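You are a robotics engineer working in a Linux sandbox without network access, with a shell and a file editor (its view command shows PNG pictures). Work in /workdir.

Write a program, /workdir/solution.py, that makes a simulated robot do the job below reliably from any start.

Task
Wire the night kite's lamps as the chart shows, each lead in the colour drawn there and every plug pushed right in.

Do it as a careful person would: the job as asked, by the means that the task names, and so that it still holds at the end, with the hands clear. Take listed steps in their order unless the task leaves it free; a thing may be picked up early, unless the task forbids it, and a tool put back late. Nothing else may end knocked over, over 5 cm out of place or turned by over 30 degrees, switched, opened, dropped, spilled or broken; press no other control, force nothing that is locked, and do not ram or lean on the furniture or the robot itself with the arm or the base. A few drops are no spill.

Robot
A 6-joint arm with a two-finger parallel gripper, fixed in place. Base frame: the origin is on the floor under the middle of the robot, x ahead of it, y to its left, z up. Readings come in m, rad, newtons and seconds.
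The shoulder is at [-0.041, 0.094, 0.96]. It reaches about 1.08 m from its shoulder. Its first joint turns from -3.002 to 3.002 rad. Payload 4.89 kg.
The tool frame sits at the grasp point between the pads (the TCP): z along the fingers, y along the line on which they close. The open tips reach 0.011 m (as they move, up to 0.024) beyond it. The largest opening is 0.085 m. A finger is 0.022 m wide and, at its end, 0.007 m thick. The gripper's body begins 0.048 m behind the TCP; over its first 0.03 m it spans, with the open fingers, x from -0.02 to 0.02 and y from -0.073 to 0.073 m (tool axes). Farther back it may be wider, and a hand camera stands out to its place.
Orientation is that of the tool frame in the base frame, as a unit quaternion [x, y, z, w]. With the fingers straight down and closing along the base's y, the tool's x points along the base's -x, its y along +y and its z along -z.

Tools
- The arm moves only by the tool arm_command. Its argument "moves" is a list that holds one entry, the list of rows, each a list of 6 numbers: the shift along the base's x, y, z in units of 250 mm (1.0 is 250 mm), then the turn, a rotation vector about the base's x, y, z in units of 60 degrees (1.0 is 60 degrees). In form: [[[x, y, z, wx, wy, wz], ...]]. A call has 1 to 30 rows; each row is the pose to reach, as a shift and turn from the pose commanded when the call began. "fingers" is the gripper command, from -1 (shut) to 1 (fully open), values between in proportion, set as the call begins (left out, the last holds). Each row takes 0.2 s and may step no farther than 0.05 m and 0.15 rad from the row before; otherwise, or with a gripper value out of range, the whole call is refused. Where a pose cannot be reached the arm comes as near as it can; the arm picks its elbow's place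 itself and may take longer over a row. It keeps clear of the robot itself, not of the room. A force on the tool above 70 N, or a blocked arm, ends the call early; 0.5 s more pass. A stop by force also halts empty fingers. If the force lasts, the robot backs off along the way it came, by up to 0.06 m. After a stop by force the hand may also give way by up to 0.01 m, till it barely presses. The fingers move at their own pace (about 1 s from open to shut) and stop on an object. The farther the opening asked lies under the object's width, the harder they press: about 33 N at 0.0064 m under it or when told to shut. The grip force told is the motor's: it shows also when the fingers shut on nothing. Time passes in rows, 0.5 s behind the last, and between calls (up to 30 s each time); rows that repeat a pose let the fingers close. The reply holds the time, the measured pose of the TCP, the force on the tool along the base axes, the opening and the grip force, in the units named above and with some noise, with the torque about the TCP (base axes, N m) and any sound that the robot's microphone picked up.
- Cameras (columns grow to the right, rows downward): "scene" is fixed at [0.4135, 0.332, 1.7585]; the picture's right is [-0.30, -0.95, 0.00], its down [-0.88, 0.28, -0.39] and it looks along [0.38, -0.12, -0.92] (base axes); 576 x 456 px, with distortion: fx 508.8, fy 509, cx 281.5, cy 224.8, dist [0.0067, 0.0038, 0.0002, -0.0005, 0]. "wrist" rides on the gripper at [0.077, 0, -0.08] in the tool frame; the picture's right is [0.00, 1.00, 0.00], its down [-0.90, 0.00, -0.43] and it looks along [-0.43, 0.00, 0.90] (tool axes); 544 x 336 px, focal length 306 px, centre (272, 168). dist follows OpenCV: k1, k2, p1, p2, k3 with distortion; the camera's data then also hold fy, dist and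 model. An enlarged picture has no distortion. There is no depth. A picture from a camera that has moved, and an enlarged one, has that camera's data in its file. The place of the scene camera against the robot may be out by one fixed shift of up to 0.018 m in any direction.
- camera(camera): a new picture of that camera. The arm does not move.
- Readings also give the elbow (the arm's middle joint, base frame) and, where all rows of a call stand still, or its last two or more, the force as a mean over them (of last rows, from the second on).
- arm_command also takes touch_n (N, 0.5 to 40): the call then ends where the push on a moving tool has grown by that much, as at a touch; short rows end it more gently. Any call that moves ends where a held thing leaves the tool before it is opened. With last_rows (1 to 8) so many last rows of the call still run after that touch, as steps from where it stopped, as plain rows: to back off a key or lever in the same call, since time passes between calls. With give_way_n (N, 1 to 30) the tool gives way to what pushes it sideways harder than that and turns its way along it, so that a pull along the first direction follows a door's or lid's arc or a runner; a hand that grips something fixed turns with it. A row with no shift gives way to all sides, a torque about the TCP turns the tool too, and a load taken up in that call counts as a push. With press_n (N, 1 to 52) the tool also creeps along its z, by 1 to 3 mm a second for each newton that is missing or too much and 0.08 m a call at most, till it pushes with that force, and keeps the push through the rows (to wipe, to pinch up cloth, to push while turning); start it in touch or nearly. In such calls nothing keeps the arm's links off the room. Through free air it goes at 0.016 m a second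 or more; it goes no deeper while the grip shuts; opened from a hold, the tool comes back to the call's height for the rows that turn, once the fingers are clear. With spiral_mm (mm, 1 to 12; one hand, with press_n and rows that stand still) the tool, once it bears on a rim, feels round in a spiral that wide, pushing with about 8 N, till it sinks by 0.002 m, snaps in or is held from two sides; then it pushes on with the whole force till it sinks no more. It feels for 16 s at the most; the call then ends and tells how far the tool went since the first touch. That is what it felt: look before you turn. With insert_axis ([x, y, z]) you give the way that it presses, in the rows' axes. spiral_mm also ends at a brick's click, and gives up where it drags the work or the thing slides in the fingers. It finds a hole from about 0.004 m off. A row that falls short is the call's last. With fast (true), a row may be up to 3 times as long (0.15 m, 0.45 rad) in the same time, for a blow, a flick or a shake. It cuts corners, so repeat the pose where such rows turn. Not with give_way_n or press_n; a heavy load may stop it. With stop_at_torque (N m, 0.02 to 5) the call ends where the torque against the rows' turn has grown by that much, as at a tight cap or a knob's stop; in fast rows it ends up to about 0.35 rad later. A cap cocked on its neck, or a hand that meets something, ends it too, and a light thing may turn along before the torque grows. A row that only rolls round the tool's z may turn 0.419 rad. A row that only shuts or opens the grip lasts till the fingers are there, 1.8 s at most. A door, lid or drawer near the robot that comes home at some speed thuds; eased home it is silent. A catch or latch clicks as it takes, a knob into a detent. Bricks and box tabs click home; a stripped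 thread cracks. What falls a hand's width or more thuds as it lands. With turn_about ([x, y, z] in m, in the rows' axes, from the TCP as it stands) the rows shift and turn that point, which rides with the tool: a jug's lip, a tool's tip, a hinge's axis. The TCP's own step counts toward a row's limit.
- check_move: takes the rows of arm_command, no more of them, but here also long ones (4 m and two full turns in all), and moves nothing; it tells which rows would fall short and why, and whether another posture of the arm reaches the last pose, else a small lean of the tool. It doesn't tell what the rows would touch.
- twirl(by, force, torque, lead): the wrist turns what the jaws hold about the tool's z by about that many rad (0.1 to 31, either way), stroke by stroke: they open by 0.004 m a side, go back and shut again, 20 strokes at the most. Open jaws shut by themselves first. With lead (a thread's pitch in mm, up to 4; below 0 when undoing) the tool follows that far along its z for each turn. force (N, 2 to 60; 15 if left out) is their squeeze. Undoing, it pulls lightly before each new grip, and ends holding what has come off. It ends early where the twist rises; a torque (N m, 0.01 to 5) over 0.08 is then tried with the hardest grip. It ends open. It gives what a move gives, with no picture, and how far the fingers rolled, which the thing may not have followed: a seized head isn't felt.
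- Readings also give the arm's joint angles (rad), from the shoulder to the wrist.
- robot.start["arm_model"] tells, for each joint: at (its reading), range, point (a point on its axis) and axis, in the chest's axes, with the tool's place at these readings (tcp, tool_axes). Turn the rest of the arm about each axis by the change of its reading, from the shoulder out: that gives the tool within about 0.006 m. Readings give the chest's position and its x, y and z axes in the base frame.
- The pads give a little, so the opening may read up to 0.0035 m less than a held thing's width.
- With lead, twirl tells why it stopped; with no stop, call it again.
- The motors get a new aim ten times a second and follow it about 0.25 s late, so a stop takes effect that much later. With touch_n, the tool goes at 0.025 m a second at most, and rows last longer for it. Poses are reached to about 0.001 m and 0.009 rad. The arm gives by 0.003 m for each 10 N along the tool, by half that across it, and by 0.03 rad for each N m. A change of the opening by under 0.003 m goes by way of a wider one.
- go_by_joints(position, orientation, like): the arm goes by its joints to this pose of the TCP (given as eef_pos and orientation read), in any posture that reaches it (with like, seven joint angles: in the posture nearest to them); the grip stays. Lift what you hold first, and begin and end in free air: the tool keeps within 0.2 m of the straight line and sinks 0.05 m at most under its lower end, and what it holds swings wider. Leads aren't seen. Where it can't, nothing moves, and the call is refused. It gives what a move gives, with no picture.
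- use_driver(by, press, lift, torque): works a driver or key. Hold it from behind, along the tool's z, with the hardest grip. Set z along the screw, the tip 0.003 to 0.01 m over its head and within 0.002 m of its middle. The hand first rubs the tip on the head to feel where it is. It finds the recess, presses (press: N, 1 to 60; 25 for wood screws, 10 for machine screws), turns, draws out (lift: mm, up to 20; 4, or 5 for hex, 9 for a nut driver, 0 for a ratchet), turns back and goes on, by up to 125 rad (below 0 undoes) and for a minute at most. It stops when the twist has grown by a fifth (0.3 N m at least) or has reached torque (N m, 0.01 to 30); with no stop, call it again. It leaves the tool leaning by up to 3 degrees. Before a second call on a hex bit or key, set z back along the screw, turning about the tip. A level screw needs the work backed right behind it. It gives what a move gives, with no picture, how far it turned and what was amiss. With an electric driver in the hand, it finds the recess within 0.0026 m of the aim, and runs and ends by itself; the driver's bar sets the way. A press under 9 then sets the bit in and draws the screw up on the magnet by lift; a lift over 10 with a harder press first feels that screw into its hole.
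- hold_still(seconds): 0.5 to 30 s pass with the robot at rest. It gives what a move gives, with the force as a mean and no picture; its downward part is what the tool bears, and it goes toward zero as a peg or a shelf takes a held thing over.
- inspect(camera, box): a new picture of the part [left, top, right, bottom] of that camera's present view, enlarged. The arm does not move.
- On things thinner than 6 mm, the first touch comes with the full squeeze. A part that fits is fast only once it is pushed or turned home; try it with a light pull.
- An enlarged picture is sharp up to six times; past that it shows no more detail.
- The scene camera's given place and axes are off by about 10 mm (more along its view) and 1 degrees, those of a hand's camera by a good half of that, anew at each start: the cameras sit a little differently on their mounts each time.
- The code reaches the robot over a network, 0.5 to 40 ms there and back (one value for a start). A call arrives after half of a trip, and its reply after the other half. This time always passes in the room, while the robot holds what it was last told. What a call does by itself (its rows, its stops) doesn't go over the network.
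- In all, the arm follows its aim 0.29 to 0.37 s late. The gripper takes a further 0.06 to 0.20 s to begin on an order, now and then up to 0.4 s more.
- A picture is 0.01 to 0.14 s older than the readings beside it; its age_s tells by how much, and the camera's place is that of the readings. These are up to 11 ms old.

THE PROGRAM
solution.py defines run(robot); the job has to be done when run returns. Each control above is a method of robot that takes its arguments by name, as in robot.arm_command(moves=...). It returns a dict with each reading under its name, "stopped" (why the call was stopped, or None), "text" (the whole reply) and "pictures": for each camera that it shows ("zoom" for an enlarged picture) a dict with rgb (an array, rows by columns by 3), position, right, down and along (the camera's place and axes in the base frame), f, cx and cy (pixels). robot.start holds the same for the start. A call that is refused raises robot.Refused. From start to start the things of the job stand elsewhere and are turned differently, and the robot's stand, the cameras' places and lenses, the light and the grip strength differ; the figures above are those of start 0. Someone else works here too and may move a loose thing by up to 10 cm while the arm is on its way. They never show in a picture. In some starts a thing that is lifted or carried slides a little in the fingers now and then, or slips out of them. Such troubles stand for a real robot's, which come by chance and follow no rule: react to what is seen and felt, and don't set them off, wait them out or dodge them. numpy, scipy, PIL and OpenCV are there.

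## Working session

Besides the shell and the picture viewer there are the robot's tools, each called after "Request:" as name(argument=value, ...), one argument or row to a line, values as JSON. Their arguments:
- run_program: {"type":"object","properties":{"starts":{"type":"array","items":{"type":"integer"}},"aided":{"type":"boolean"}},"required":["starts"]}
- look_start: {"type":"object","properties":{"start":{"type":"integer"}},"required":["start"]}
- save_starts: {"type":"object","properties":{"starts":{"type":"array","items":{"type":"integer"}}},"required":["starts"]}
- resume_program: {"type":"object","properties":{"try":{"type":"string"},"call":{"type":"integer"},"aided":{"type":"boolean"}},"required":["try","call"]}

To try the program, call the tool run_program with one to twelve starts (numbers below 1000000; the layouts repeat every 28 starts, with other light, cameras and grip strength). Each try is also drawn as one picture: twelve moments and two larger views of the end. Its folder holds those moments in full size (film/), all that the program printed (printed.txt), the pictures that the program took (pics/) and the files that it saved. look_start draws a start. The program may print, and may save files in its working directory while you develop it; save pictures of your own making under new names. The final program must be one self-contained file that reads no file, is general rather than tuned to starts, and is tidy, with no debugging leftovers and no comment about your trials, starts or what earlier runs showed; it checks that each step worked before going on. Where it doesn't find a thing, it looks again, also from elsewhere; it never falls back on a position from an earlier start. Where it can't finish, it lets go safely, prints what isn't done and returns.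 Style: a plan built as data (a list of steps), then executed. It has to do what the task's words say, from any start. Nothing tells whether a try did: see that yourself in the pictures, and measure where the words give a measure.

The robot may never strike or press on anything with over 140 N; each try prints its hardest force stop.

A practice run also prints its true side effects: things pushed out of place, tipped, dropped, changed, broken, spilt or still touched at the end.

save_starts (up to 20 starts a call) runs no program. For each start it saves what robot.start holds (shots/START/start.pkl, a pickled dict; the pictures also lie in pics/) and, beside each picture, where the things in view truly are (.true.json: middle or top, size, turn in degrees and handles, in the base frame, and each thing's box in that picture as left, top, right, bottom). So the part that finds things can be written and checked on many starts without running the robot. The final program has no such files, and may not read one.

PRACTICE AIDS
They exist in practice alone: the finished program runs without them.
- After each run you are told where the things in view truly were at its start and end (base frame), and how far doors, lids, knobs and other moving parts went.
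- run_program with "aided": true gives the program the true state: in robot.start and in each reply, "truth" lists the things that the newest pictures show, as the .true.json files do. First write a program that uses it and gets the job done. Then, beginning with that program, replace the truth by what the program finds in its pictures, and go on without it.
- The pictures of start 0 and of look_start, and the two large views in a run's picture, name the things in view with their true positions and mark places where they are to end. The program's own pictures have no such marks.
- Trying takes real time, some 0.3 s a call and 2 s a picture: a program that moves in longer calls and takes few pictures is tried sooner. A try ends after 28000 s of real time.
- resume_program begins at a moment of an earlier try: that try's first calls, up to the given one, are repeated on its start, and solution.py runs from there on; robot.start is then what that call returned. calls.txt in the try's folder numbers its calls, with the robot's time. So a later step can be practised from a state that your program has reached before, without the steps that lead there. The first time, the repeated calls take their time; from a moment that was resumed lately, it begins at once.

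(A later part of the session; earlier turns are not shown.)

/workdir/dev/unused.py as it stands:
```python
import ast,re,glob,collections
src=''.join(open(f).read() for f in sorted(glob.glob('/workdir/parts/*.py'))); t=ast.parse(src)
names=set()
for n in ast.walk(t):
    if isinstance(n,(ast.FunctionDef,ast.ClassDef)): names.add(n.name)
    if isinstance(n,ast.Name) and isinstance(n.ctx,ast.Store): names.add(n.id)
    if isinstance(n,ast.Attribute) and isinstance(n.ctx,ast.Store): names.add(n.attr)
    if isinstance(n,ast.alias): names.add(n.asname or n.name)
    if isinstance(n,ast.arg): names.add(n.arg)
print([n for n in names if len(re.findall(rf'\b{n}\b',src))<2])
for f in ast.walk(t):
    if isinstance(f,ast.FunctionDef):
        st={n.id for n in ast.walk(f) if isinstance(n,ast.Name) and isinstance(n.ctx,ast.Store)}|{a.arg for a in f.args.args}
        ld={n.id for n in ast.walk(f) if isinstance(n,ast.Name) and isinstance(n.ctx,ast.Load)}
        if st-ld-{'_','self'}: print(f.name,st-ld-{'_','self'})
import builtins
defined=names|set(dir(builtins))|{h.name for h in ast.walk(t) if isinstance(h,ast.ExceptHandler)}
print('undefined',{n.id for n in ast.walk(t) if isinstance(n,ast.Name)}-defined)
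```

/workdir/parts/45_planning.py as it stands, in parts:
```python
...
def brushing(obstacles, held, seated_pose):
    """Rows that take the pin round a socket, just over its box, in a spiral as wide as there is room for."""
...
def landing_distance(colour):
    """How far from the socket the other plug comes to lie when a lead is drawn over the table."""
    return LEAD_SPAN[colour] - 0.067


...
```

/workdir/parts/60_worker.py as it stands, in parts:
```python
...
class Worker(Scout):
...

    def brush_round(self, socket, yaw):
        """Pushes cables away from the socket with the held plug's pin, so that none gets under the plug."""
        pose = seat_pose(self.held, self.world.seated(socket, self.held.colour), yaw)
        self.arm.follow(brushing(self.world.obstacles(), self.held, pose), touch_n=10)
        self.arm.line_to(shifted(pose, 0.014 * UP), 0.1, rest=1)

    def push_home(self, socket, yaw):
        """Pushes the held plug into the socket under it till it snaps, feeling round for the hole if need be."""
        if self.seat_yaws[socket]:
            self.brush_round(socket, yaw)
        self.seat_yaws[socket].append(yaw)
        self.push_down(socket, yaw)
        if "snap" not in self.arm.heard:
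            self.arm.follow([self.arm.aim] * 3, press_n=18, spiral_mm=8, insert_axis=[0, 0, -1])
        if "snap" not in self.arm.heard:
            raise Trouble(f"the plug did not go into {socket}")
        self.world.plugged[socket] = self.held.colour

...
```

```bash
cd /workdir; grep -l "SPINS" runs/035_start*/log.txt; f=$(grep -l "SPINS" runs/035_start*/log.txt); n=$(grep -n SPINS $f | cut -d: -f1); sed -n "$((n-8)),$((n+75))p" $f | cut -c1-190; cat dev/exp_b.py | head -60
```

```text
runs/035_start1155/log.txt
   #225 plug_first_end -> landed [-51.0 76.8 0.6]
   #229 look_closely -> yellow [90.1 -163.3 6.5] az-63 el0 m0.88 err [0.4 -0.3 -0.6] moved along [-8.7] aside [2.2] daz27
   #234 pick -> phi49 yaw117 open25 cost6.1 w0.0128 grip31.5
   #239 brush_round -> C F[-0.3, -0.1, -0.2]
   #240 push_home -> C yaw100 off [0.1 -1.1 0.2]
   #245 look_at_seat -> C rise -0.4 err [0.2 1.0 0.4] | 243@-80:-0.2 245@-30:-0.4
   #249 cable to C [20.0 20.0]
   #253 green moves 75.0 [[0.825, -0.161, 0.742], [0.783, 0.591, 0.759]]
!! SPINS
#253 t728 r1208 wire ('green', 'left OUT', 'left tip IN')
   #258 survey -> g[-40.8 402.7] g[75.5 -329.1] g[41.2 -354.6] g[-20.4 370.5]
   #262 look_closely -> green [39.7 -352.5 6.5] az125 el0 m0.91 err [0.2 -0.5 0.4] moved along [2.6] aside [0.1] daz-0
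   #267 pick -> phi45 yaw-55 open25 cost1.0 w0.0128 grip31.9
   layout left OUT yaw-20 way38 cost10.9
   #274 brush_round -> left OUT F[0.5, 0.8, -0.4]
   #275 push_home -> left OUT yaw-20 off [0.1 0.1 -0.3]
   #277 plug_first_end -> landed [-321.9 -439.0 -0.4]
   #285 look_closely -> green [37.3 212.3 12.0] az78 el-25 m0.91 err [0.3 0.3 -0.1] moved along [-22.7] aside [11.2] daz41
   #290 pick -> phi40 yaw-102 open25 cost1.4 w0.0126 grip31.2
   #295 brush_round -> left tip IN F[-0.7, -0.2, 0.7]
   #296 push_home -> left tip IN yaw-80 off [0.4 0.7 -0.3]
   #303 look_at_seat -> left tip IN rise -0.4 err [0.1 -0.1 0.4] | 299@100:- 301@120:0.0 303@60:-0.4
#303 t871 r1432 wire ('green', 'right OUT', 'right tip IN')
   #308 survey -> g[-17.1 344.8] g[15.1 332.8]
!! #312 look_closely: the green plug is not where it was expected
#312 t888 r1457 recover held=False anchor=None w=0.025
#314 t893 r1463 wire ('green', 'right OUT', 'right tip IN')
   #319 survey -> g[-30.0 344.2] g[-16.8 314.6]
!! #323 look_closely: the green plug is not where it was expected
#323 t911 r1502 recover held=False anchor=None w=0.0248
#325 t917 r1511 wire ('green', 'right OUT', 'right tip IN')
#325 t917 r1511 pick_cable green
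   #330 survey -> g[-30.8 344.3] g[-22.6 312.6]
#334 t936 r1548 catch_cable green [-72.1 320.6 6.5] az175 el0 m1.00
   #338 catch_cable -> F[-0.4, 0.2, 0.0]
   #339 pick_cable -> w0.0012 z0.7703
#339 t948 r1563 put_aside 
   #351 survey -> g[57.8 -306.0] g[-0.6 -318.5]
   #355 look_closely -> green [57.4 -305.7 6.5] az-51 el0 m0.93 err ? moved along [-0.4] aside [-0.1] daz1
   #361 pick -> phi40 yaw129 open25 cost0.0 w0.0129 grip31.4
   layout right OUT yaw20 way-38 cost5.8
   #368 brush_round -> right OUT F[0.1, 0.4, -0.7]
   #369 push_home -> right OUT yaw20 off [0.5 0.3 -0.3]
   #371 plug_first_end -> landed [-303.7 199.8 28.6]
!! #375 look_closely: the green plug is not where it was expected
   #380 survey -> g[-42.0 -193.1] g[3.4 -129.8]
   #384 look_closely -> green [-42.3 -192.4 6.5] az-121 el-0 m0.88 err ? moved along [-0.4] aside [-0.6] daz-0
!! #384 plug_second_end: the green lead's second plug can't be grasped
#384 t1090 r1730 recover held=False anchor=None w=0.0248
#386 t1097 r1733 wire ('green', 'right OUT', 'right tip IN')
   #391 survey -> g[-42.4 -193.0] g[3.0 -129.5]
   #395 look_closely -> green [-42.4 -192.6 6.5] az-121 el-0 m0.88 err ? moved along [-0.4] aside [-0.2] daz-1
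!! #395 plug_second_end: the green lead's second plug can't be grasped
#395 t1113 r1753 recover held=False anchor=None w=0.0245
#397 t1120 r1757 wire ('green', 'right OUT', 'right tip IN')
#397 t1120 r1757 take_lead_back unplug right OUT
#397 t1120 r1757 grasp_standing ('right OUT', 0.0)
      #402 heard=pop None F=[0.4, -0.8, 0.0] w=0.0126 
   layout right OUT yaw20 way-68 cost12.1
   #408 brush_round -> right OUT F[0.1, -1.0, 0.3]
   #409 push_home -> right OUT yaw20 off [-0.5 0.0 -0.1]
   #411 plug_first_end -> landed [-383.0 96.2 28.6]
!! #415 look_closely: the green plug is not where it was expected
   #420 survey -> g[1.2 -156.6]
   #424 look_closely -> green [0.6 -156.3 7.7] az-105 el-7 m0.84 err ? moved along [-0.2] aside [-0.6] daz1
   #429 pick -> phi49 yaw48 open37 cost18.2 w0.0131 grip31.7
   #434 brush_round -> right tip IN F[-0.3, -0.1, -0.4]
   #435 push_home -> right tip IN yaw80 off [-0.2 0.9 1.6]
   #442 look_at_seat -> right tip IN rise -0.8 err ? | 438@-100:- 440@-60:-0.8 442@-120:-0.4
#442 t1260 r1918 check_all all
   #448 look_at_seat -> POWER rise 0.0 err [1.2 -0.0 -0.6] | 444@-91:- 446@-60:0.2 448@-150:0.0
   #453 look_at_seat -> A rise 0.0 err [0.2 -0.0 0.4] | 449@-158:0.0 451@151:- 453@120:0.0
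   #456 look_at_seat -> B rise -0.6 err [0.2 -0.0 0.4] | 454@116:0.0 456@60:-0.6
   #461 look_at_seat -> C rise 0.0 err [0.2 1.0 0.4] | 457@65:0.0 459@120:- 461@150:0.0
   #465 look_at_seat -> BATTERY rise -0.2 err [0.2 -0.1 0.4] | 463@180:-0.2 465@121:0.0
   #469 look_at_seat -> nose IN rise -0.4 err [0.2 0.0 0.4] | 467@119:-0.2 469@180:-0.4
   #473 look_at_seat -> left IN rise -0.4 err [0.2 -0.1 0.4] | 471@-180:-0.4 473@119:-0.4
   #477 look_at_seat -> left OUT rise 0.2 err [0.1 -0.1 0.4] | 475@90:0.2 477@-180:0.4
   #480 look_at_seat -> left tip IN rise 0.0 err [0.1 -0.1 0.4] | 478@-165:0.2 480@119:0.0
   #486 look_at_seat -> right IN rise 1.4 err [0.3 0.9 -1.6] | 482@60:1.4 484@150:1.6 486@-150:1.0
#486 t1326 r1983 mend right IN 1.4
#486 t1326 r1983 grasp_standing ('right IN', np.float64(0.001400000000000002))
      #491 heard=None row 6: touch F=[0.8, 0.0, 0.6] w=0.0129 
   #496 look_at_seat -> right IN rise -0.4 err [0.3 -0.1 0.4] | 494@170:-0.4 496@121:-0.2


# ======== EXPERIMENT: provoke (a) a lead that circles by itself, (b) a cable over socket C
import random
def _mid(W, name):
    W.robot.camera(camera="scene"); return np.array([t["centre"] for t in W.robot.truth if t["name"] == name])
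def moving(W):
    a = _mid(W, "green lead"); W.robot.hold_still(seconds=2); b = _mid(W, "green lead")
    d = np.abs(a - b).max() if a.shape == b.shape and len(a) else -1; log(f"   #{W.robot.n} green moves {d * 1000:.1f}", b.tolist()); return d > 0.004
def turn_in_place(W, socket, by):
    plug = W.world.seated(socket, W.world.plugged[socket]); held = usual_grasp(Plug(plug.colour, np.zeros(3), heading(0)))[1]
    costs = seat_costs(W.world.obstacles(left_out=socket), held, plug); ys = np.array(list(costs)); cs = np.array(list(costs.values()))
    way = bearing(W.world.kite.socket(W.world.other_end(socket)) - plug.centre)
    opts = [(cs[(ys >= min(y, y + by) - .01) & (ys <= max(y, y + by) + .01)].max() + 2 * abs(wrap(y + by / 2 - way)), y) for y in ys if ys[0] <= y + by <= ys[-1]]
    c, y = min(opts); log(f"   turn {socket} from {np.degrees(y):.0f} by {np.degrees(by):.0f} cost {c:.1f}")
    pose = seat_pose(held, plug, y); W.travel(backed_off(pose, 0.07), RELEASE_OPENING); W.grasp(pose, held)
    W.move([seat_pose(W.held, plug, v) for v in np.linspace(y, y + by, 14)]); W.let_go()
def near_socket(W, socket, tag):
    spot = W.world.kite.socket(socket); ds = []
    for k, (yaw, slants) in enumerate([(0, [5, 12]), (60, [40, 35, 30])]):
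        W.view_from_afar(spot, 0.3, slants, np.radians(yaw), 0.02, 0.15); v = W.eyes.look(spot + [-.01, .01, .01], 0.14)
        cv2.imwrite(f"c_{tag}_{k}.jpg", v.rgb[::-1, ::-1, ::-1])
        o = np.arange(-.009, .0091, .0005); g = plane_grid(o, o, .002); r = np.hypot(g[..., 0], g[..., 1])
        ds.append(r[(v.sample(colour_map(v, "white"), spot + g) > .7) & (abs(r - .0035) > .0008)].min(initial=.02))
    log(f"   #{W.robot.n} cable to {socket}", mm(ds)); return max(ds) < 0.0065
def _run(R):
    W = R.W = Worker(R); W.find_kite(); leads = W.study_chart(); plan = make_plan(W, leads); rng = random.Random()
    if np.abs(W.world.kite.origin[:2] - [.731, .230]).max() < .004:
        W.park(); moving(W); W.mishaps["yellow"] = 0; W.take_loose_lead("yellow"); W.put_aside(); W.park()
        for k in range(4):
            if moving(W): break
            try:
                W.pick_cable("green"); W.arm.line_to(shifted(W.arm.aim, rng.uniform(.04, .1) * UP), .4); W.let_go(.03)
            except Trouble: W.recover()
            W.park()
        else:
            if not moving(W): return
        log("!! SPINS"); R.hold_still(seconds=10)
        if moving(W) and "remedy" in globals(): remedy(W, plan)
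        return
    execute([s for s in plan if " B" in s.title], W)
    socket, by = rng.choice([("right IN", 1.2), ("right IN", -1.2), ("B", 1.2), ("B", -1.2)])
    for k in range(6):
        turn_in_place(W, socket, by)
        if near_socket(W, "C", k): break
    else: return
    log("!! COVERED"); execute([s for s in plan if "yellow" in s.title], W); near_socket(W, "C", 9)
_wrap("brush_round", lambda W, s, y: s, lambda W, o, s, y: f"F{W.arm.reading['contact_force']}")
```

```bash
cd /workdir; cat parts/45_planning.py
```

```text
# ---------------------------------------------------------------- choosing grasps and ways

GRIP_AT, HELD_OPENING, RELEASE_OPENING, CATCH_OPENING = -0.0055, 0.013, 0.021, 0.06
ON_PLUG, ON_CABLE = (0.0105, 0.0142), (0.0007, 0.009)
STAND_OFF, HOVER, DRAG, SLACK, HOOK, SWING_RADIUS = 0.05, 0.017, 0.02, 0.012, 0.027, 0.065
ROW_SHIFT, ROW_TURN, ROWS_PER_CALL = 0.045, 0.135, 30
TUG = 4


def straight(start, end):
    """A leg, that is the pose as a function of progress, along a straight line."""
    turn = turn_between(start[1], end[1])
    return lambda s: (start[0] + s * (end[0] - start[0]), rotation(s * turn) @ start[1])


def swept(start, end):
    """A leg on which all joints turn evenly."""
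    first, last = joints_for(*start, strict=False), joints_for(*end, strict=False)
    slip = start[0] - tool_pose(first)[0]

    def pose(s):
        position, axes = tool_pose(first + s * (last - first))
        return position + (1 - s) * slip, axes
    return pose


def rows_along(leg, pace=1.0, smooth=False):
    """Poses along a leg, each within one row's step of the one before.

    Smooth rows start and end slowly, and come to rest wherever a call will have to end.
    """
    marks = np.linspace(0, 1, 25)
    poses = [leg(s) for s in marks]
    steps = [max(np.linalg.norm(b[0] - a[0]) / ROW_SHIFT, np.linalg.norm(turn_between(a[1], b[1])) / ROW_TURN, 1e-6)
             for a, b in zip(poses, poses[1:])]
    travelled = np.r_[0, np.cumsum(steps)]
    least = travelled[-1] / pace
    if smooth:
        parts = int(np.ceil(1.6 * least / (ROWS_PER_CALL - 4)))
        count = int(np.ceil(1.6 * least / parts)) + 2
        eased = (1 - np.cos(np.pi * np.arange(1, count + 1) / count)) / 2
        shares = (np.arange(parts)[:, None] + eased).ravel() / parts
    else:
        shares = np.arange(1, np.ceil(least) + 1) / np.ceil(least)
    return [leg(s) for s in np.interp(shares * travelled[-1], travelled, marks)]


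def backed_off(pose, distance=STAND_OFF):
    return pose[0] - distance * pose[1][:, 2], pose[1]


def shifted(pose, shift):
    return pose[0] + shift, pose[1]


def raised(pose, level):
    """The pose lifted to a level at least, and drawn in as far as the arm needs it."""
    position, inward = np.r_[pose[0][:2], max(pose[0][2], level)], -heading(bearing(pose[0] - SHOULDER))
    for pull in np.arange(0, 0.4, 0.01):
        if joints_for(position + pull * inward, pose[1], strict=False)[2] > 0.45:
            break
    return position + pull * inward, pose[1]


def detours(kite, start, goal):
    """Lists of poses to go by: none, higher and higher ones, then along the table's near edge."""
    yield []
    for level in kite.table + np.array([0.16, 0.3, 0.43]):
        up, down = raised(start, level), raised(goal, level)
        yield from ([down], [up], [up, down])
    sides = kite.to_kite([start[0], goal[0]])[:, 1]
    for shares in ([0.5], [0.15, 0.85]):
        lane = [(kite.to_base([-0.12, np.interp(s, [0, 1], sides), 0]), swept(start, goal)(s)[1]) for s in shares]
        yield [raised(pose, kite.table + 0.38) for pose in (start, *lane, goal)]


def route(obstacles, start, goal, opening, load=NO_LOAD, **style):
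    """The cheapest of a few ways between two poses, as rows."""
    best, found = np.inf, None
    for vias in detours(obstacles.kite, start, goal):
        stops = [start, *vias, goal]
        rows = [row for a, b in zip(stops, stops[1:]) for row in rows_along(swept(a, b), **style)]
        cost = 0.3 * len(rows) + sum(obstacles.cost(row, opening, load) for row in rows[1:-1])
        if cost < best:
            best, found = cost, rows
        if best < 0.3 * len(rows) + 1:
            break
    if found is None:
        raise Trouble("there is no free way for the hand")
    return found


@dataclass
class Grasp:
    pose: tuple
    opening: float
    held: Plug
    cost: float


def grasp_of(plug, slant, skew, roll, depth, flip):
    """The tool's pose, and the plug as it will then be held; the fingers slant towards the pin."""
    normal = rotation(roll * plug.axis) @ plug.normal()
    along = rotation(skew * normal) @ plug.axis
    z, x = np.cos(slant) * along - np.sin(slant) * normal, np.sin(slant) * along + np.cos(slant) * normal
    side, upright = np.copysign(1, np.cos(slant)), ramp(np.sin(slant), 0.77, 0.99)
    grip_at = side * GRIP_AT * (1 - upright)
    corner = plug.at(grip_at) - depth * normal - side * FINGER_HALF_WIDTH * upright * along
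    pose = corner - FINGER_TIP * z + side * FINGER_HALF_WIDTH * x, np.array([flip * x, flip * np.cross(z, x), z]).T
    return pose, Plug(plug.colour, plug.at(grip_at) - grip_at * along, along).in_frame(pose)


def grasp_choices(plug, to_insert):
    """Ways to grasp a plug, with what speaks against each, the best first."""
    slants, flips, widest_skew = [(40, 0), (45, 0.3), (35, 1), (49, 1.5)], [(1, 0)], 30
    if not to_insert:
        slants = [(90 + lean, abs(lean) / 30) for lean in (0, 15, -15, 30, -30, 40, -40, 50, -50, 55, -55)]
        flips, widest_skew = [(1, 0), (-1, 0)], 40
    skews, rolls = [(skew, abs(skew) / 10) for skew in range(-widest_skew, widest_skew + 1, 10)], [(0, 0)]
    if abs(plug.axis[2]) > 0.75:
        skews, rolls = [(0, 0)], [(roll, 0) for roll in range(0, 360, 15)]
    depths, gaps = [(0.0053, 0), (0.004, 1.5), (0.0028, 4)], [(0.025, 0), (0.02, 1.2), (0.017, 4)]
    return sorted((sum(price for _, price in choices), [value for value, _ in choices])
                  for choices in product(slants, skews, rolls, depths, gaps, flips))


def choose_grasp(obstacles, plug, to_insert=True, then=lambda pose, held: 0, limit=np.inf):
    """The cheapest grasp under the limit, or None; then tells the cost of going on from a grasp."""
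    best = None
    for price, (slant, skew, roll, depth, gap, flip) in grasp_choices(plug, to_insert):
        if price >= limit:
            break
        pose, held = grasp_of(plug, *np.radians([slant, skew, roll]), depth, flip)
        opening = gap + abs(skew) * 0.0004
        for distance, weight in ((0, 1), (0.015, 0.33), (STAND_OFF, 0.33)):
            price += weight * obstacles.cost(backed_off(pose, distance), opening) if price < limit else 0
        price += obstacles.cost(pose, HELD_OPENING) / 4 if price < limit else 0
        price += then(pose, held) if price < limit else 0
        if price < limit:
            best, limit = Grasp(pose, opening, held, price), price
    return best


def choose_any_grasp(obstacles, plug):
    """A grasp or None, and whether it holds the plug as it must be held for plugging in."""
    fitting = choose_grasp(obstacles, plug, limit=14)
    return fitting or choose_grasp(obstacles, plug, to_insert=False, limit=30), fitting is not None


def choose_cable_grasp(world, spots):
    """The best of the spots on a cable, and its grasp: near a plug, the other plug will come to lie apart."""
    obstacles, best, limit = world.obstacles(), None, 30
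    for spot in spots:
        bodies = world.grid[cv2.erode(np.uint8(world.loose[spot.colour]), disc(2)) > 0]
        price = 100 * abs(flat_distance(bodies, spot.centre).min(initial=0.14) - 0.035)
        grasp = choose_grasp(obstacles, spot, to_insert=False, limit=min(limit - price, 12))
        if grasp:
            best, limit = (spot, grasp), price + grasp.cost
    if best is None:
        raise Trouble("no cable lies so that it can be grasped")
    return best


def seat_pose(held, seated, yaw):
    """The tool's pose that puts the held plug home, the fingers pointing along yaw."""
    axes = hand(0, -np.radians(40))
    axes = rot_z(yaw) @ aligning(axes @ held.axis, -UP) @ axes
    return seated.centre - axes @ held.centre, axes


def seat_costs(obstacles, held, seated):
    """What each yaw of the hand costs at a socket."""
    costs = {}
    for yaw in np.radians(np.arange(-130, 131, 10)):
        pose = seat_pose(held, seated, yaw)
        there, leaving = (obstacles.cost(place, RELEASE_OPENING) for place in (pose, backed_off(pose)))
        costs[yaw] = there + leaving / 2 + abs(yaw) / 2
    return costs


def choose_yaw(costs, cable_way):
    """Cost and yaw: the fingers should point the way the cable goes, or it may loop round them."""
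    return min((cost + 18 * ramp(abs(wrap(yaw - cable_way)), 0.6, 2.2) ** 2, yaw) for yaw, cost in costs.items())


def brushing(obstacles, held, seated_pose):
    """Rows that take the pin round a socket, just over its box, in a spiral as wide as there is room for."""
    middle = shifted(seated_pose, (PLUG_HALF - BODY_HALF + 0.0005) * UP)
    pin = np.array([middle[1] @ held.at(PLUG_HALF) + 0.003 * (UP + heading(angle)) for angle in range(6)])
    rows = []
    for turns in np.arange(0, 3.5, 0.06):
        offset = min(0.002 + 0.004 * turns, 0.012) * heading(2 * np.pi * turns)
        tries = (shifted(middle, share * offset + 0.004 * ramp(turns, 0.6, 0) * UP) for share in np.linspace(1, 0, 7))
        rows.append(next((row for row in tries if np.isfinite(obstacles.cost(row, HELD_OPENING, pin))), middle))
    return rows


def landing_distance(colour):
    """How far from the socket the other plug comes to lie when a lead is drawn over the table."""
    return LEAD_SPAN[colour] - 0.067


def hanging_tip(held, axes):
    """From the held plug's middle to the pin of the other one, when the lead hangs free."""
    axis = axes @ held.axis
    lean = heading(bearing(-axis - 0.3 * axes[:, 0]))
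    return HOOK * lean - PLUG_HALF * axis * [1, 1, 0] - (LEAD_SPAN[held.colour] - 0.007 - 0.052 * max(-axis[2], 0)) * UP


def hanging_points(held, axes):
    tip = axes @ held.centre + hanging_tip(held, axes)
    return np.array([tip + rise * UP + 0.015 * heading(a) for rise in (0, 0.05, 0.1) for a in (0, 2.1, 4.2)])


def strip_costs(world):
    """A function that tells what speaks against drawing a plug along a strip of the table."""
    rooms = [cv2.distanceTransform(np.uint8(cells), cv2.DIST_L2, 3) * CELL
             for cells in (world.table & (world.fittings == 0), sum(world.loose.values()) == 0)]

    def cost(start, end):
        room, free = (apart[world.cell(np.linspace(start, end, 24))] for apart in rooms)
        return (30 * ramp(room, 0.012, 0).mean() + 3 * ramp(room.min(), 0.03, 0.005)
                + 14 * ramp(free, 0.03, 0.005).mean() + 4 * ramp(free.min(), 0.02, 0.005))
    return cost


def skim(obstacles, held, line, axes):
    """Rows along a line, lifted so that they only sink and the hand and its plug clear all; None if blocked."""
    points = np.vstack([hand_points(HELD_OPENING), held.at(BODY_HALF), held.at(PLUG_HALF)]) @ axes.T
    lifts = np.array([obstacles.depths(position + points)[2] for position in line])
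    heights = np.maximum.accumulate((line[:, 2] + np.maximum(lifts, np.r_[0, lifts[:-1]]))[::-1])[::-1]
    rows = [(np.r_[position[:2], height], axes) for position, height in zip(line, heights)]
    return rows + rows_along(straight(rows[-1], (line[-1], axes)), 0.3) if lifts.max() < 0.07 else None


def within_reach(rows):
    return all(joints_for(*row) is not None for row in rows)


def drape(obstacles, held, goal, way, distance, slack=0.0):
    """Rows that set a hanging lead down and draw it to the goal, so that it trails the given way; None if blocked.

    To leave slack in the cable, they draw it that much too far and come back.
    """
    offset = goal[1] @ held.centre
    touch = goal[0] + offset + (distance + PLUG_HALF + DRAG) * heading(way)
    top = np.r_[touch[:2], obstacles.kite.table] - hanging_tip(held, goal[1]) - offset
    line = np.linspace(top, goal[0] - slack * heading(way), 17)
    line = np.vstack([line, np.linspace(line[-1], goal[0], 3 if slack else 0)])
    rows = within_reach([(top + 0.03 * UP, goal[1])]) and skim(obstacles, held, line, goal[1])
    rows = rows and [shifted(rows[0], rise * UP) for rise in (0.03, 0.022, 0.011)] + rows
    return rows if rows and within_reach(rows) else None


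def orbit(held, start, goal, anchor):
    """A leg that takes a tethered plug up, round its lead's other end and down, and the angle of that swing.

    The other end stays in front of the fingers, and the cable nearly straight, so that it can't sag and catch.
    """
    first, last = held.placed(start).centre - anchor, held.placed(goal).centre - anchor
    turning = swept(start, goal)
    yaws = np.unwrap([bearing(turning(s)[1][:, 1]) for s in np.linspace(0, 1, 21)])
    swing = yaws[-1] - yaws[0] + wrap(bearing(last) - bearing(first) - yaws[-1] + yaws[0])
    radii = [np.hypot(*first[:2]), SWING_RADIUS, SWING_RADIUS, np.hypot(*last[:2])]

    def pose(s):
        axes, out = turning(ramp(s, 0.15, 0.8))[1], np.interp(s, [0.03, 0.3, 0.72, 0.88], radii)
        tether = LEAD_SPAN[held.colour] - 0.072 - 0.035 * max(-(axes @ held.axis)[2], 0)
        level = np.sqrt(max(tether ** 2 - out ** 2, 0.05 ** 2))
        height = np.interp(s, [0, 0.2, 0.82, 1], [first[2], level, level, last[2]])
        centre = anchor + out * heading(bearing(first) + swing * ramp(s, 0.2, 0.8)) + height * UP
        return centre - axes @ held.centre, axes
    return pose, swing


def covers_socket(world, anchor, way):
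    """Whether a cable that is swung round its anchor passes over a free socket beside it, and so may stay there."""
    free = np.array([world.kite.socket(name) for name in SOCKETS if name not in world.plugged])
    beside = free[abs(flat_distance(free, anchor) - 0.025) < 0.015]
    return any((distance_to_segment(beside, anchor, point) < 0.008).any() for point in way)


def finish(obstacles, world, anchor, socket, pose, held, costs):
    """Cost, yaw and rows for taking a tethered plug from its grasp to just over its socket."""
    seated, anchor = world.seated(socket, held.colour), world.seated(anchor, held.colour).centre
    cost, yaw = choose_yaw(costs, bearing(anchor - seated.centre))
    leg, swing = orbit(held, pose, shifted(seat_pose(held, seated, yaw), HOVER * UP), anchor)
    rows = rows_along(leg, 0.7, smooth=True)
    worst = max(obstacles.cost(row, HELD_OPENING) for row in rows[3:-3]) if within_reach(rows) else np.inf
    cost += abs(swing) + 15 * covers_socket(world, anchor, [held.placed(row).centre for row in rows])
    return cost + min(worst, 4) / 2 if np.isfinite(worst) else np.inf, yaw, rows


def choose_onward_grasp(obstacles, world, anchor, socket, plug):
    """The grasp of a tethered plug from which it is best taken on to its socket, or None."""
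    costs = seat_costs(obstacles, usual_grasp(plug)[1], world.seated(socket, plug.colour))
    least = choose_yaw(costs, bearing(world.kite.socket(anchor) - world.kite.socket(socket)))[0]
    return choose_grasp(obstacles, plug, limit=45 - least,
                        then=lambda pose, held: finish(obstacles, world, anchor, socket, pose, held, costs)[0] - least)


@dataclass
class Layout:
    """Which socket gets the first plug, at which yaw of the hand, and where the other plug is to lie meanwhile."""
    first: str
    second: str
    yaw: float
    trailing: Plug
    cost: float
    rows: list = None


def choose_layout(world, held, ends, tried):
    """The layout that makes both plugs easiest to put in, or None; it shuns spots that have been tried."""
    colour, strip_cost, before, options = held.colour, strip_costs(world), world.obstacles(), []
    aloft = cv2.blur(world.cables_aloft(), (21, 21))
    for first, second in (ends, ends[::-1]):
        after, seated = world.obstacles(also_plugged=[first]), world.seated(first, colour)
        first_costs = seat_costs(before, held, seated)
        second_costs = seat_costs(after, held, world.seated(second, colour))
        least = choose_yaw(second_costs, bearing(seated.centre - world.kite.socket(second)))[0]
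        for way in np.radians(np.arange(-180, 180, 7.5)):
            spot = np.r_[seated.centre[:2], world.kite.table + PLUG_RADIUS] + landing_distance(colour) * heading(way)
            trailing = Plug(colour, spot, heading(way))
            cost, yaw = choose_yaw(first_costs, way)
            cost += strip_cost(trailing.at(-0.03), trailing.at(PLUG_HALF + DRAG))
            cost += 10 * sum(flat_distance(spot, earlier) < 0.07 for earlier in tried)
            cost += 80 * aloft[world.cell(np.linspace(seated.centre + 0.03 * trailing.axis, spot, 20))].mean()
            options.append((cost + least, Layout(first, second, yaw, trailing, cost), after, second_costs))
    best, limit = None, 80
    for bound, layout, after, second_costs in sorted(options, key=lambda option: option[0]):
        if bound >= limit - 1:
            break
        goal = shifted(seat_pose(held, world.seated(layout.first, colour), layout.yaw), HOVER * UP)
        layout.rows = drape(before, held, goal, bearing(layout.trailing.axis), landing_distance(colour), SLACK)
        if not layout.rows or np.isinf(before.cost(layout.rows[0], HELD_OPENING, hanging_points(held, goal[1]))):
            continue
        layout.cost += 60 * (layout.rows[16][0][2] - goal[0][2] - 0.03)
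        grasp = choose_grasp(after, layout.trailing, limit=min(limit - bound, 14))
        if grasp:
            onward = finish(after, world, layout.first, layout.second, grasp.pose, grasp.held, second_costs)[0]
            layout.cost += grasp.cost + onward
            if layout.cost < limit:
                best, limit = layout, layout.cost
    return best


def usual_grasp(plug):
    return grasp_of(plug, np.radians(40), 0, 0, 0.0053, 1)


def choose_strip(world, held, pose):
    """Rows that lay a lead out on a free strip of the table, well away from its edges; or None.

    The trailing plug is to lie where it is easy to take.
    """
    strip_cost, to_edge, obstacles, options = strip_costs(world), world.edge_distances(), world.obstacles(), []
    lying, span = held.placed(pose), LEAD_SPAN[held.colour] - 0.012
    for x, y in product(np.arange(-0.15, 0.16, 0.03), np.arange(-0.54, 0.55, 0.03)):
        end = world.kite.to_base([x, y, PLUG_RADIUS + 0.003])
        if not world.table[world.cell(end)]:
            continue
        for off in np.radians([-45, -30, -15, 0, 15, 30, 45]):
            way = bearing(end - SHOULDER) + off
            trailing = Plug(held.colour, end + span * heading(way) - 0.003 * UP, heading(way))
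            ends = np.array([end - 0.03 * trailing.axis, trailing.at(PLUG_HALF + DRAG + 0.01)])
            cost = strip_cost(*ends) + 14 * ramp(to_edge[world.cell(ends)].min(), 0.11, 0.02)
            options.append((cost + abs(abs(off) - 0.4) + 2 * flat_distance(end, lying.centre), end, way, trailing))
    flat = aligning(lying.axis, heading(bearing(lying.axis))) @ pose[1]
    for cost, end, way, trailing in sorted(options, key=lambda option: option[0]):
        if cost > 20:
            break
        if obstacles.cost(usual_grasp(trailing)[0], 0.025) > 6.5:
            continue
        for turn in np.radians([0, 30, -30, 60, -60]):
            axes = rot_z(way + np.pi + turn - bearing(lying.axis)) @ flat
            goal = end - axes @ held.centre, axes
            rows = obstacles.cost(goal, 0.03) < 4 and drape(obstacles, held, goal, way, span)
            if rows and np.isfinite(obstacles.cost(rows[0], HELD_OPENING, hanging_points(held, axes))):
                if choose_grasp(obstacles, trailing, limit=5):
                    return rows
                break
    return None
```

```bash
cd /workdir
python3 - <<'P'
import re
p='parts/45_planning.py'; s=open(p).read()
a=s.index('def brushing('); b=s.index('def landing_distance(')
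s=s[:a]+s[b:]; open(p,'w').write(s)
p='parts/60_worker.py'; s=open(p).read()
a=s.index('    def brush_round('); b=s.index('    def push_home(')
s=s[:a]+s[b:]
s=s.replace('''        if self.seat_yaws[socket]:
            self.brush_round(socket, yaw)
''','')
open(p,'w').write(s)
P
cat dev/build.sh; dev/build.sh; python3 dev/unused.py; awk 'length>120' solution.py | wc -l; wc -l solution.py; python3 -c "import solution"; grep -n -i -E "brush|debug|log\(|truth|open\(" solution.py; cp solution.py parts_old/final_v3.py; cp -r parts parts_old/v036; python3 -m pyflakes solution.py 2>&1 | head
```

```text
#!/bin/bash
# build.sh            -> final;   build.sh dev ["OPT.update(...)"] -> with debug wrapper
cd /workdir; cat parts/*.py > solution.py
if [ "$1" = dev ]; then python3 - "$2" <<'P'
import sys
open('solution.py','a').write(open('dev/debug.py').read().replace('#OPT#',sys.argv[1]))
P
fi
python3 -m py_compile solution.py && wc -l solution.py
1909 solution.py
[]
undefined set()
0
1909 solution.py
506:    light = np.log(view.sample(view.rgb.astype(np.float32), points).max(2) + 12)
python3.13: No module named pyflakes
```

```bash
cd /workdir; cat parts/10_geometry.py parts/15_hand.py parts/20_kite.py
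```

```text
"""Wire the night kite's lamps as its chart shows."""
import time
from collections import Counter, defaultdict
from contextlib import suppress
from dataclasses import dataclass
from functools import lru_cache
from itertools import product, takewhile
from statistics import median_low
from typing import Callable

import cv2
import numpy as np
from scipy import ndimage
from scipy.optimize import least_squares
from scipy.spatial.transform import Rotation
from scipy.special import expit

UP = np.array([0.0, 0.0, 1.0])


class Trouble(Exception):
    """A step did not work out."""


def unit(v):
    v = np.asarray(v, float)
    return v / max(np.linalg.norm(v), 1e-12)


def rot_x(a):
    return np.array([[1, 0, 0], [0, np.cos(a), -np.sin(a)], [0, np.sin(a), np.cos(a)]])


def rot_y(a):
    return np.array([[np.cos(a), 0, np.sin(a)], [0, 1, 0], [-np.sin(a), 0, np.cos(a)]])


def rot_z(a):
    return np.array([[np.cos(a), -np.sin(a), 0], [np.sin(a), np.cos(a), 0], [0, 0, 1]])


def rotation(vector):
    return cv2.Rodrigues(np.asarray(vector, float))[0]


def turn_between(start, end):
    """Rotation vector, in the base frame, that takes one orientation to another."""
    return cv2.Rodrigues(end @ start.T)[0].ravel()


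def aligning(start, end):
    """The shortest turn that takes one direction to another."""
    return rotation(unit(np.cross(start, end)) * np.arccos(np.clip(start @ end, -1, 1)))


def heading(angle):
    return np.array([np.cos(angle), np.sin(angle), 0.0])


def bearing(v):
    return np.arctan2(v[1], v[0])


def wrap(angle):
    return (angle + np.pi) % (2 * np.pi) - np.pi


def ramp(values, zero, one):
    return np.clip((values - zero) / (one - zero), 0, 1)


def disc(radius):
    return cv2.getStructuringElement(cv2.MORPH_ELLIPSE, (2 * radius + 1,) * 2)


def flat_distance(a, b):
    return np.linalg.norm((np.asarray(a) - b)[..., :2], axis=-1)


# ---------------------------------------------------------------- the arm's geometry

SHOULDER = np.array([0.06, 0.0, 0.96])
UPPER_ARM, FOREARM, SIDE_STEP, WRIST_LINK, HAND_LENGTH = 0.425, 0.392, 0.134, 0.1, 0.242
JOINT_LOW = np.array([-2.9, -1.55, 0.22, -1.05, 0.3, -3.0])
JOINT_HIGH = np.array([2.9, 1.85, 2.75, 4.65, 2.84, 3.0])
POINT_DOWN = np.diag([-1.0, 1.0, -1.0])
CAMERA_AT = np.array([0.077, 0.0, -0.08])
CAMERA_AXES = np.array([[0.0, -0.903, -0.43], [1.0, 0.0, 0.0], [0.0, -0.43, 0.903]])


def hand(yaw, pitch):
    """Fingers down and camera towards the robot, then pitched and yawed."""
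    return rot_z(yaw) @ rot_y(pitch) @ POINT_DOWN


def arm_points(q):
    """Elbow, end of the forearm, first and second wrist joint, and the tool's axes."""
    plane = rot_z(q[0])
    wrist_axes = plane @ rot_y(q[1] + q[2] - q[3])
    elbow = SHOULDER + plane @ (UPPER_ARM * rot_y(q[1])[:, 2])
    forearm_end = elbow + plane @ (FOREARM * rot_y(q[1] + q[2])[:, 2])
    first = forearm_end + SIDE_STEP * plane[:, 1]
    second = first + WRIST_LINK * wrist_axes[:, 0]
    return elbow, forearm_end, first, second, wrist_axes @ rot_x(np.pi / 2 - q[4]) @ POINT_DOWN @ rot_z(q[5])


def tool_pose(q):
    *_, wrist, axes = arm_points(q)
    return wrist + HAND_LENGTH * axes[:, 2], axes


def joints_for(position, axes, strict=True):
    """Joint angles of the elbow-up posture, or None if the pose is out of reach."""
    wrist = position - HAND_LENGTH * axes[:, 2] - SHOULDER
    radius = np.hypot(wrist[0], wrist[1])
    if radius < SIDE_STEP + 0.03:
        return None
    swing = bearing(wrist) - np.arcsin(SIDE_STEP / radius)
    plane = rot_z(swing)
    along, wrist = plane.T @ axes[:, 2], plane.T @ wrist
    side, pitch = -np.arcsin(np.clip(along[1], -1, 1)), np.arctan2(-along[0], -along[2])
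    spin = (plane @ rot_y(pitch) @ rot_x(-side) @ POINT_DOWN).T @ axes
    out, high = wrist[0] - WRIST_LINK * np.cos(pitch), wrist[2] + WRIST_LINK * np.sin(pitch)
    cosine = (out ** 2 + high ** 2 - UPPER_ARM ** 2 - FOREARM ** 2) / (2 * UPPER_ARM * FOREARM)
    elbow = np.arccos(np.clip(cosine, -1, 1))
    lift = np.arctan2(out, high) - np.arctan2(FOREARM * np.sin(elbow), UPPER_ARM + FOREARM * np.cos(elbow))
    q = np.array([swing, lift, elbow, lift + elbow - pitch, side + np.pi / 2, np.arctan2(spin[1, 0], spin[0, 0])])
    return None if strict and ((q < JOINT_LOW).any() or (q > JOINT_HIGH).any()) else q


# ---------------------------------------------------------------- pictures

class View:
    """A picture with the place, axes (right, down, along) and lens of its camera."""

    def __init__(self, picture, position, axes):
        self.rgb = np.ascontiguousarray(picture["rgb"])
        self.position, self.axes = position, axes
        self.focal = np.array([picture["f"], picture.get("fy", picture["f"])], float)
        self.centre = np.array([picture["cx"], picture["cy"]], float) - 0.5
        self.size = np.array(self.rgb.shape[1::-1])
        if picture.get("dist") is not None:
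            lens = np.array([[self.focal[0], 0, self.centre[0]], [0, self.focal[1], self.centre[1]], [0, 0, 1]])
            self.rgb = cv2.undistort(self.rgb, lens, np.array(picture["dist"], float))
        self.hidden = np.zeros(self.rgb.shape[:2], np.float32)
        self.gains, self.cache = np.ones(3), {}

    def depth(self, points):
        return (points - self.position) @ self.axes[:, 2]

    def project(self, points):
        local = (points - self.position) @ self.axes
        return local[..., :2] / np.maximum(local[..., 2:], 1e-3) * self.focal + self.centre

    def ray(self, pixels):
        flat = (np.asarray(pixels, float) - self.centre) / self.focal
        return np.concatenate([flat, np.ones_like(flat[..., :1])], -1) @ self.axes.T

    def on_plane(self, pixels, height):
        ray = self.ray(pixels)
        return self.position + ray * (height - self.position[2]) / np.minimum(ray[..., 2:], -1e-6)

    def sample(self, image, points, outside=0.0):
        """The image's values where the points (rows by columns by 3) show."""
        return sample_pixels(image, self.project(points), outside)

    def sees(self, points):
        return self.sample(self.hidden, points, 1.0) < 0.05


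def sample_pixels(image, pixels, outside=0.0):
    return cv2.remap(image, np.clip(pixels, -9999, 9999).astype(np.float32), None, cv2.INTER_LINEAR,
                     borderMode=cv2.BORDER_CONSTANT, borderValue=(outside,) * 4)


def camera_axes(picture):
    return Rotation.from_matrix(np.array([picture["right"], picture["down"], picture["along"]]).T).as_matrix()


def plane_grid(xs, ys, height):
    """Points of a level plane; rows run along x and columns along y."""
    x, y = np.meshgrid(xs, ys, indexing="ij")
    return np.dstack([x, y, np.full(x.shape, height)])


# ---------------------------------------------------------------- the hand's shape (tool frame)

FINGER_TIP, FINGER_HALF_WIDTH, FULL_OPENING = 0.0244, 0.011, 0.085


def finger_tip(opening):
    """How far the fingers reach beyond the TCP; they swing on links."""
    return FINGER_TIP - 0.0571 + np.sqrt(0.0571 ** 2 - (opening / 2 - 0.0053) ** 2)


def block(front, back):
    """Corners of a block between two rectangles, each (x from, x to, y from, y to, z), in mm."""
    return np.array([[[[r[i], r[2 + j], r[4]] for j in (0, 1)] for i in (0, 1)] for r in (front, back)]) / 1000


def finger_blocks(opening):
    y, z = opening * 500, finger_tip(opening) * 1000
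    left = [block((-11, 11, y, y + 7.5, z), (-11, 11, y, y + 7.5, z - 38)),
            block((-8, 8, y + 7, y + 12, z - 6), (-8, 8, y + 7, y + 15, z - 34)),
            block((-14, 14, y + 1, y + 16, z - 35), (-14, 14, y + 1, y + 33, z - 47)),
            block((-14, 14, y + 1, y + 34, z - 47), (-20, 20, 0, 69, -72))]
    return left + [corners * [1, -1, 1] for corners in left]


BODY_BLOCKS = [block((-20, 20, -69, 69, -72), (-20, 20, -62, 62, -95)),
               block((-20, 20, -30, 30, -68), (-39, 39, -25, 25, -106)),
               block((-39, 39, -20, 20, -106), (-40, 40, -20, 20, -200)),
               block((-30, 30, -32, 32, -106), (-30, 30, -32, 32, -200)),
               block((-56, -32, -20, 20, -86), (-56, -32, -20, 20, -129)),
               block((72, 91, -17, 17, -86), (63, 100, -17, 17, -108)),
               block((63, 100, -17, 17, -108), (30, 80, -8, 8, -130))]
WRIST_BLOCK = block((-50, 50, -50, 50, -200), (-50, 50, -50, 50, -300))
JOINT_SHELL = 0.065 * np.vstack([np.eye(3), -np.eye(3)])


def skin(corners, spacing):
    """Points all over the faces of a block."""
    counts = [int(np.linalg.norm(np.diff(corners, axis=k), axis=-1).max() / spacing) + 2 for k in range(3)]
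    shares = np.stack(np.meshgrid(*[np.linspace(0, 1, n) for n in counts], indexing="ij"), -1).reshape(-1, 3)
    shares = shares[((shares == 0) | (shares == 1)).any(1)]
    weights = [np.stack([1 - shares[:, k], shares[:, k]], 1) for k in range(3)]
    return np.einsum("ni,nj,nk,ijkd->nd", *weights, corners)


@lru_cache(maxsize=None)
def hand_points(opening):
    fingers = map(skin, finger_blocks(opening), [0.003, 0.004, 0.006, 0.009] * 2)
    return np.vstack([*fingers, *(skin(corners, 0.01) for corners in BODY_BLOCKS), skin(WRIST_BLOCK, 0.03)])


# ---------------------------------------------------------------- the kite (x to its nose, y to its left)

USUAL_TABLE_HEIGHT = 0.74
BOX_HEIGHT = 0.0225
RING_RADIUS = 0.0035
SAIL = np.array([[0.165, 0.0], [-0.117, 0.245], [-0.117, -0.245]])
SOCKETS = {
    "POWER": (0.0, 0.048), "A": (0.0, 0.016), "B": (0.0, -0.016), "C": (0.0, -0.048),
    "BATTERY": (-0.080, 0.0), "nose IN": (0.088, 0.011),
    "left IN": (-0.057, 0.074), "left OUT": (-0.057, 0.126), "left tip IN": (-0.086, 0.172),
    "right IN": (-0.057, -0.074), "right OUT": (-0.057, -0.126), "right tip IN": (-0.086, -0.172),
}
BOXES = [(-0.024, 0.016, -0.064, 0.064), (-0.102, -0.066, -0.036, 0.036), (0.068, 0.100, -0.024, 0.024),
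         (-0.077, -0.045, 0.061, 0.139), (-0.077, -0.045, -0.139, -0.061),
         (-0.106, -0.074, 0.159, 0.207), (-0.106, -0.074, -0.207, -0.159)]
LAMPS = [(-0.061, 0.100), (-0.061, -0.100), (-0.090, 0.194), (-0.090, -0.194), (0.084, -0.011)]
LAMP_RADIUS = 0.0095
CLAMPS = [((0.022, 0.119 * side), (0.043, 0.142 * side)) for side in (1, -1)]


@dataclass
class Kite:
    origin: np.ndarray
    yaw: float

    @property
    def table(self):
        return self.origin[2]

    def to_base(self, points):
        return np.asarray(points, float) @ rot_z(self.yaw).T + self.origin

    def to_kite(self, points):
        return (np.asarray(points, float) - self.origin) @ rot_z(self.yaw)

    def socket(self, name):
        return self.to_base([*SOCKETS[name], BOX_HEIGHT])


def find_sail(view):
    """The kite's rough pose from the dark blue of its sail, or None."""
    step, half = 0.004, 70
    xs, ys = np.arange(0.0, 1.4, step), np.arange(-0.7, 1.1, step)
    rgb = view.rgb.astype(np.float32) + 4
    blue = (rgb[..., 2] > 1.7 * rgb[..., 0]) & (rgb[..., 2] > 1.45 * rgb[..., 1])
    wood = (rgb[..., 0] > 1.4 * rgb[..., 2]) & (rgb[..., 1] > 1.1 * rgb[..., 2])
    votes = view.sample(blue.astype(np.float32) - wood, plane_grid(xs, ys, USUAL_TABLE_HEIGHT))
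    best, found = 0.3, None
    for yaw in np.radians(np.arange(-180, 180, 3)):
        corners = SAIL @ rot_z(yaw)[:2, :2].T / step + half
        inside = cv2.fillPoly(np.zeros((2 * half + 1,) * 2, np.float32), [np.int32(corners[:, ::-1] * 16)], 1, shift=4)
        rim = cv2.dilate(inside, np.ones((7, 7))) - inside
        match = cv2.filter2D(votes, -1, (inside - rim) / (inside + rim).sum(), borderType=cv2.BORDER_CONSTANT)
        row, column = np.unravel_index(match.argmax(), match.shape)
        if match[row, column] > best:
            best, found = match[row, column], Kite(np.array([xs[row], ys[column], USUAL_TABLE_HEIGHT]), yaw)
    return found


def ring_match(view, points, step):
    """How well a socket's bright ring fits at each point of a level grid."""
    offsets = np.arange(-round(0.006 / step), round(0.006 / step) + 1) * step
    ring = np.exp(-((np.hypot(*np.meshgrid(offsets, offsets)) - RING_RADIUS) / 0.0008) ** 2).astype(np.float32)
    grey = view.sample(view.rgb.astype(np.float32).mean(2), points)
    grey += np.random.default_rng(0).normal(0, 1, grey.shape).astype(np.float32)
    match = np.pad(cv2.matchTemplate(grey, ring, cv2.TM_CCOEFF_NORMED), len(offsets) // 2)
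    return match * view.sees(points)


def find_sockets(view, rough):
    """The kite's pose at which the pattern of its sockets fits the rings in the view, or None."""
    step, slack = 0.0005, 80
    xs, ys = np.arange(-0.17, 0.17, step), np.arange(-0.25, 0.25, step)
    match = ring_match(view, rough.to_base(plane_grid(xs, ys, BOX_HEIGHT)), step)
    match = cv2.GaussianBlur(cv2.dilate(np.clip(match - 0.4, 0, 0.4), np.ones((11, 11))), (0, 0), 2)
    best, found = 6 * 0.3, None
    for yaw in np.radians(np.arange(-7, 7, 0.5)):
        cells = np.int32((np.array(list(SOCKETS.values())) @ rot_z(yaw)[:2, :2].T - [xs[0], ys[0]]) / step)
        total = sum(match[r - slack:r + slack, c - slack:c + slack] for r, c in cells)
        row, column = np.unravel_index(total.argmax(), total.shape)
        if total[row, column] > best:
            best = total[row, column]
            found = Kite(rough.to_base([(row - slack) * step, (column - slack) * step, 0]), rough.yaw + yaw)
    return found


def find_ring(view, near, slack):
    """The pixel of the socket's ring that lies within slack of a point, or None."""
    step = 0.00025
    offsets = np.arange(-slack - 0.006, slack + 0.006, step)
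    grid = near + plane_grid(offsets, offsets, 0)
    match = ring_match(view, grid, step)
    row, column = np.unravel_index(match.argmax(), match.shape)
    if match[row, column] < 0.65:
        return None
    weight = np.clip(match[row - 3:row + 4, column - 3:column + 4] - 0.8 * match[row, column], 0, None)
    return view.project(np.tensordot(weight, grid[row - 3:row + 4, column - 3:column + 4], 2) / weight.sum())
```

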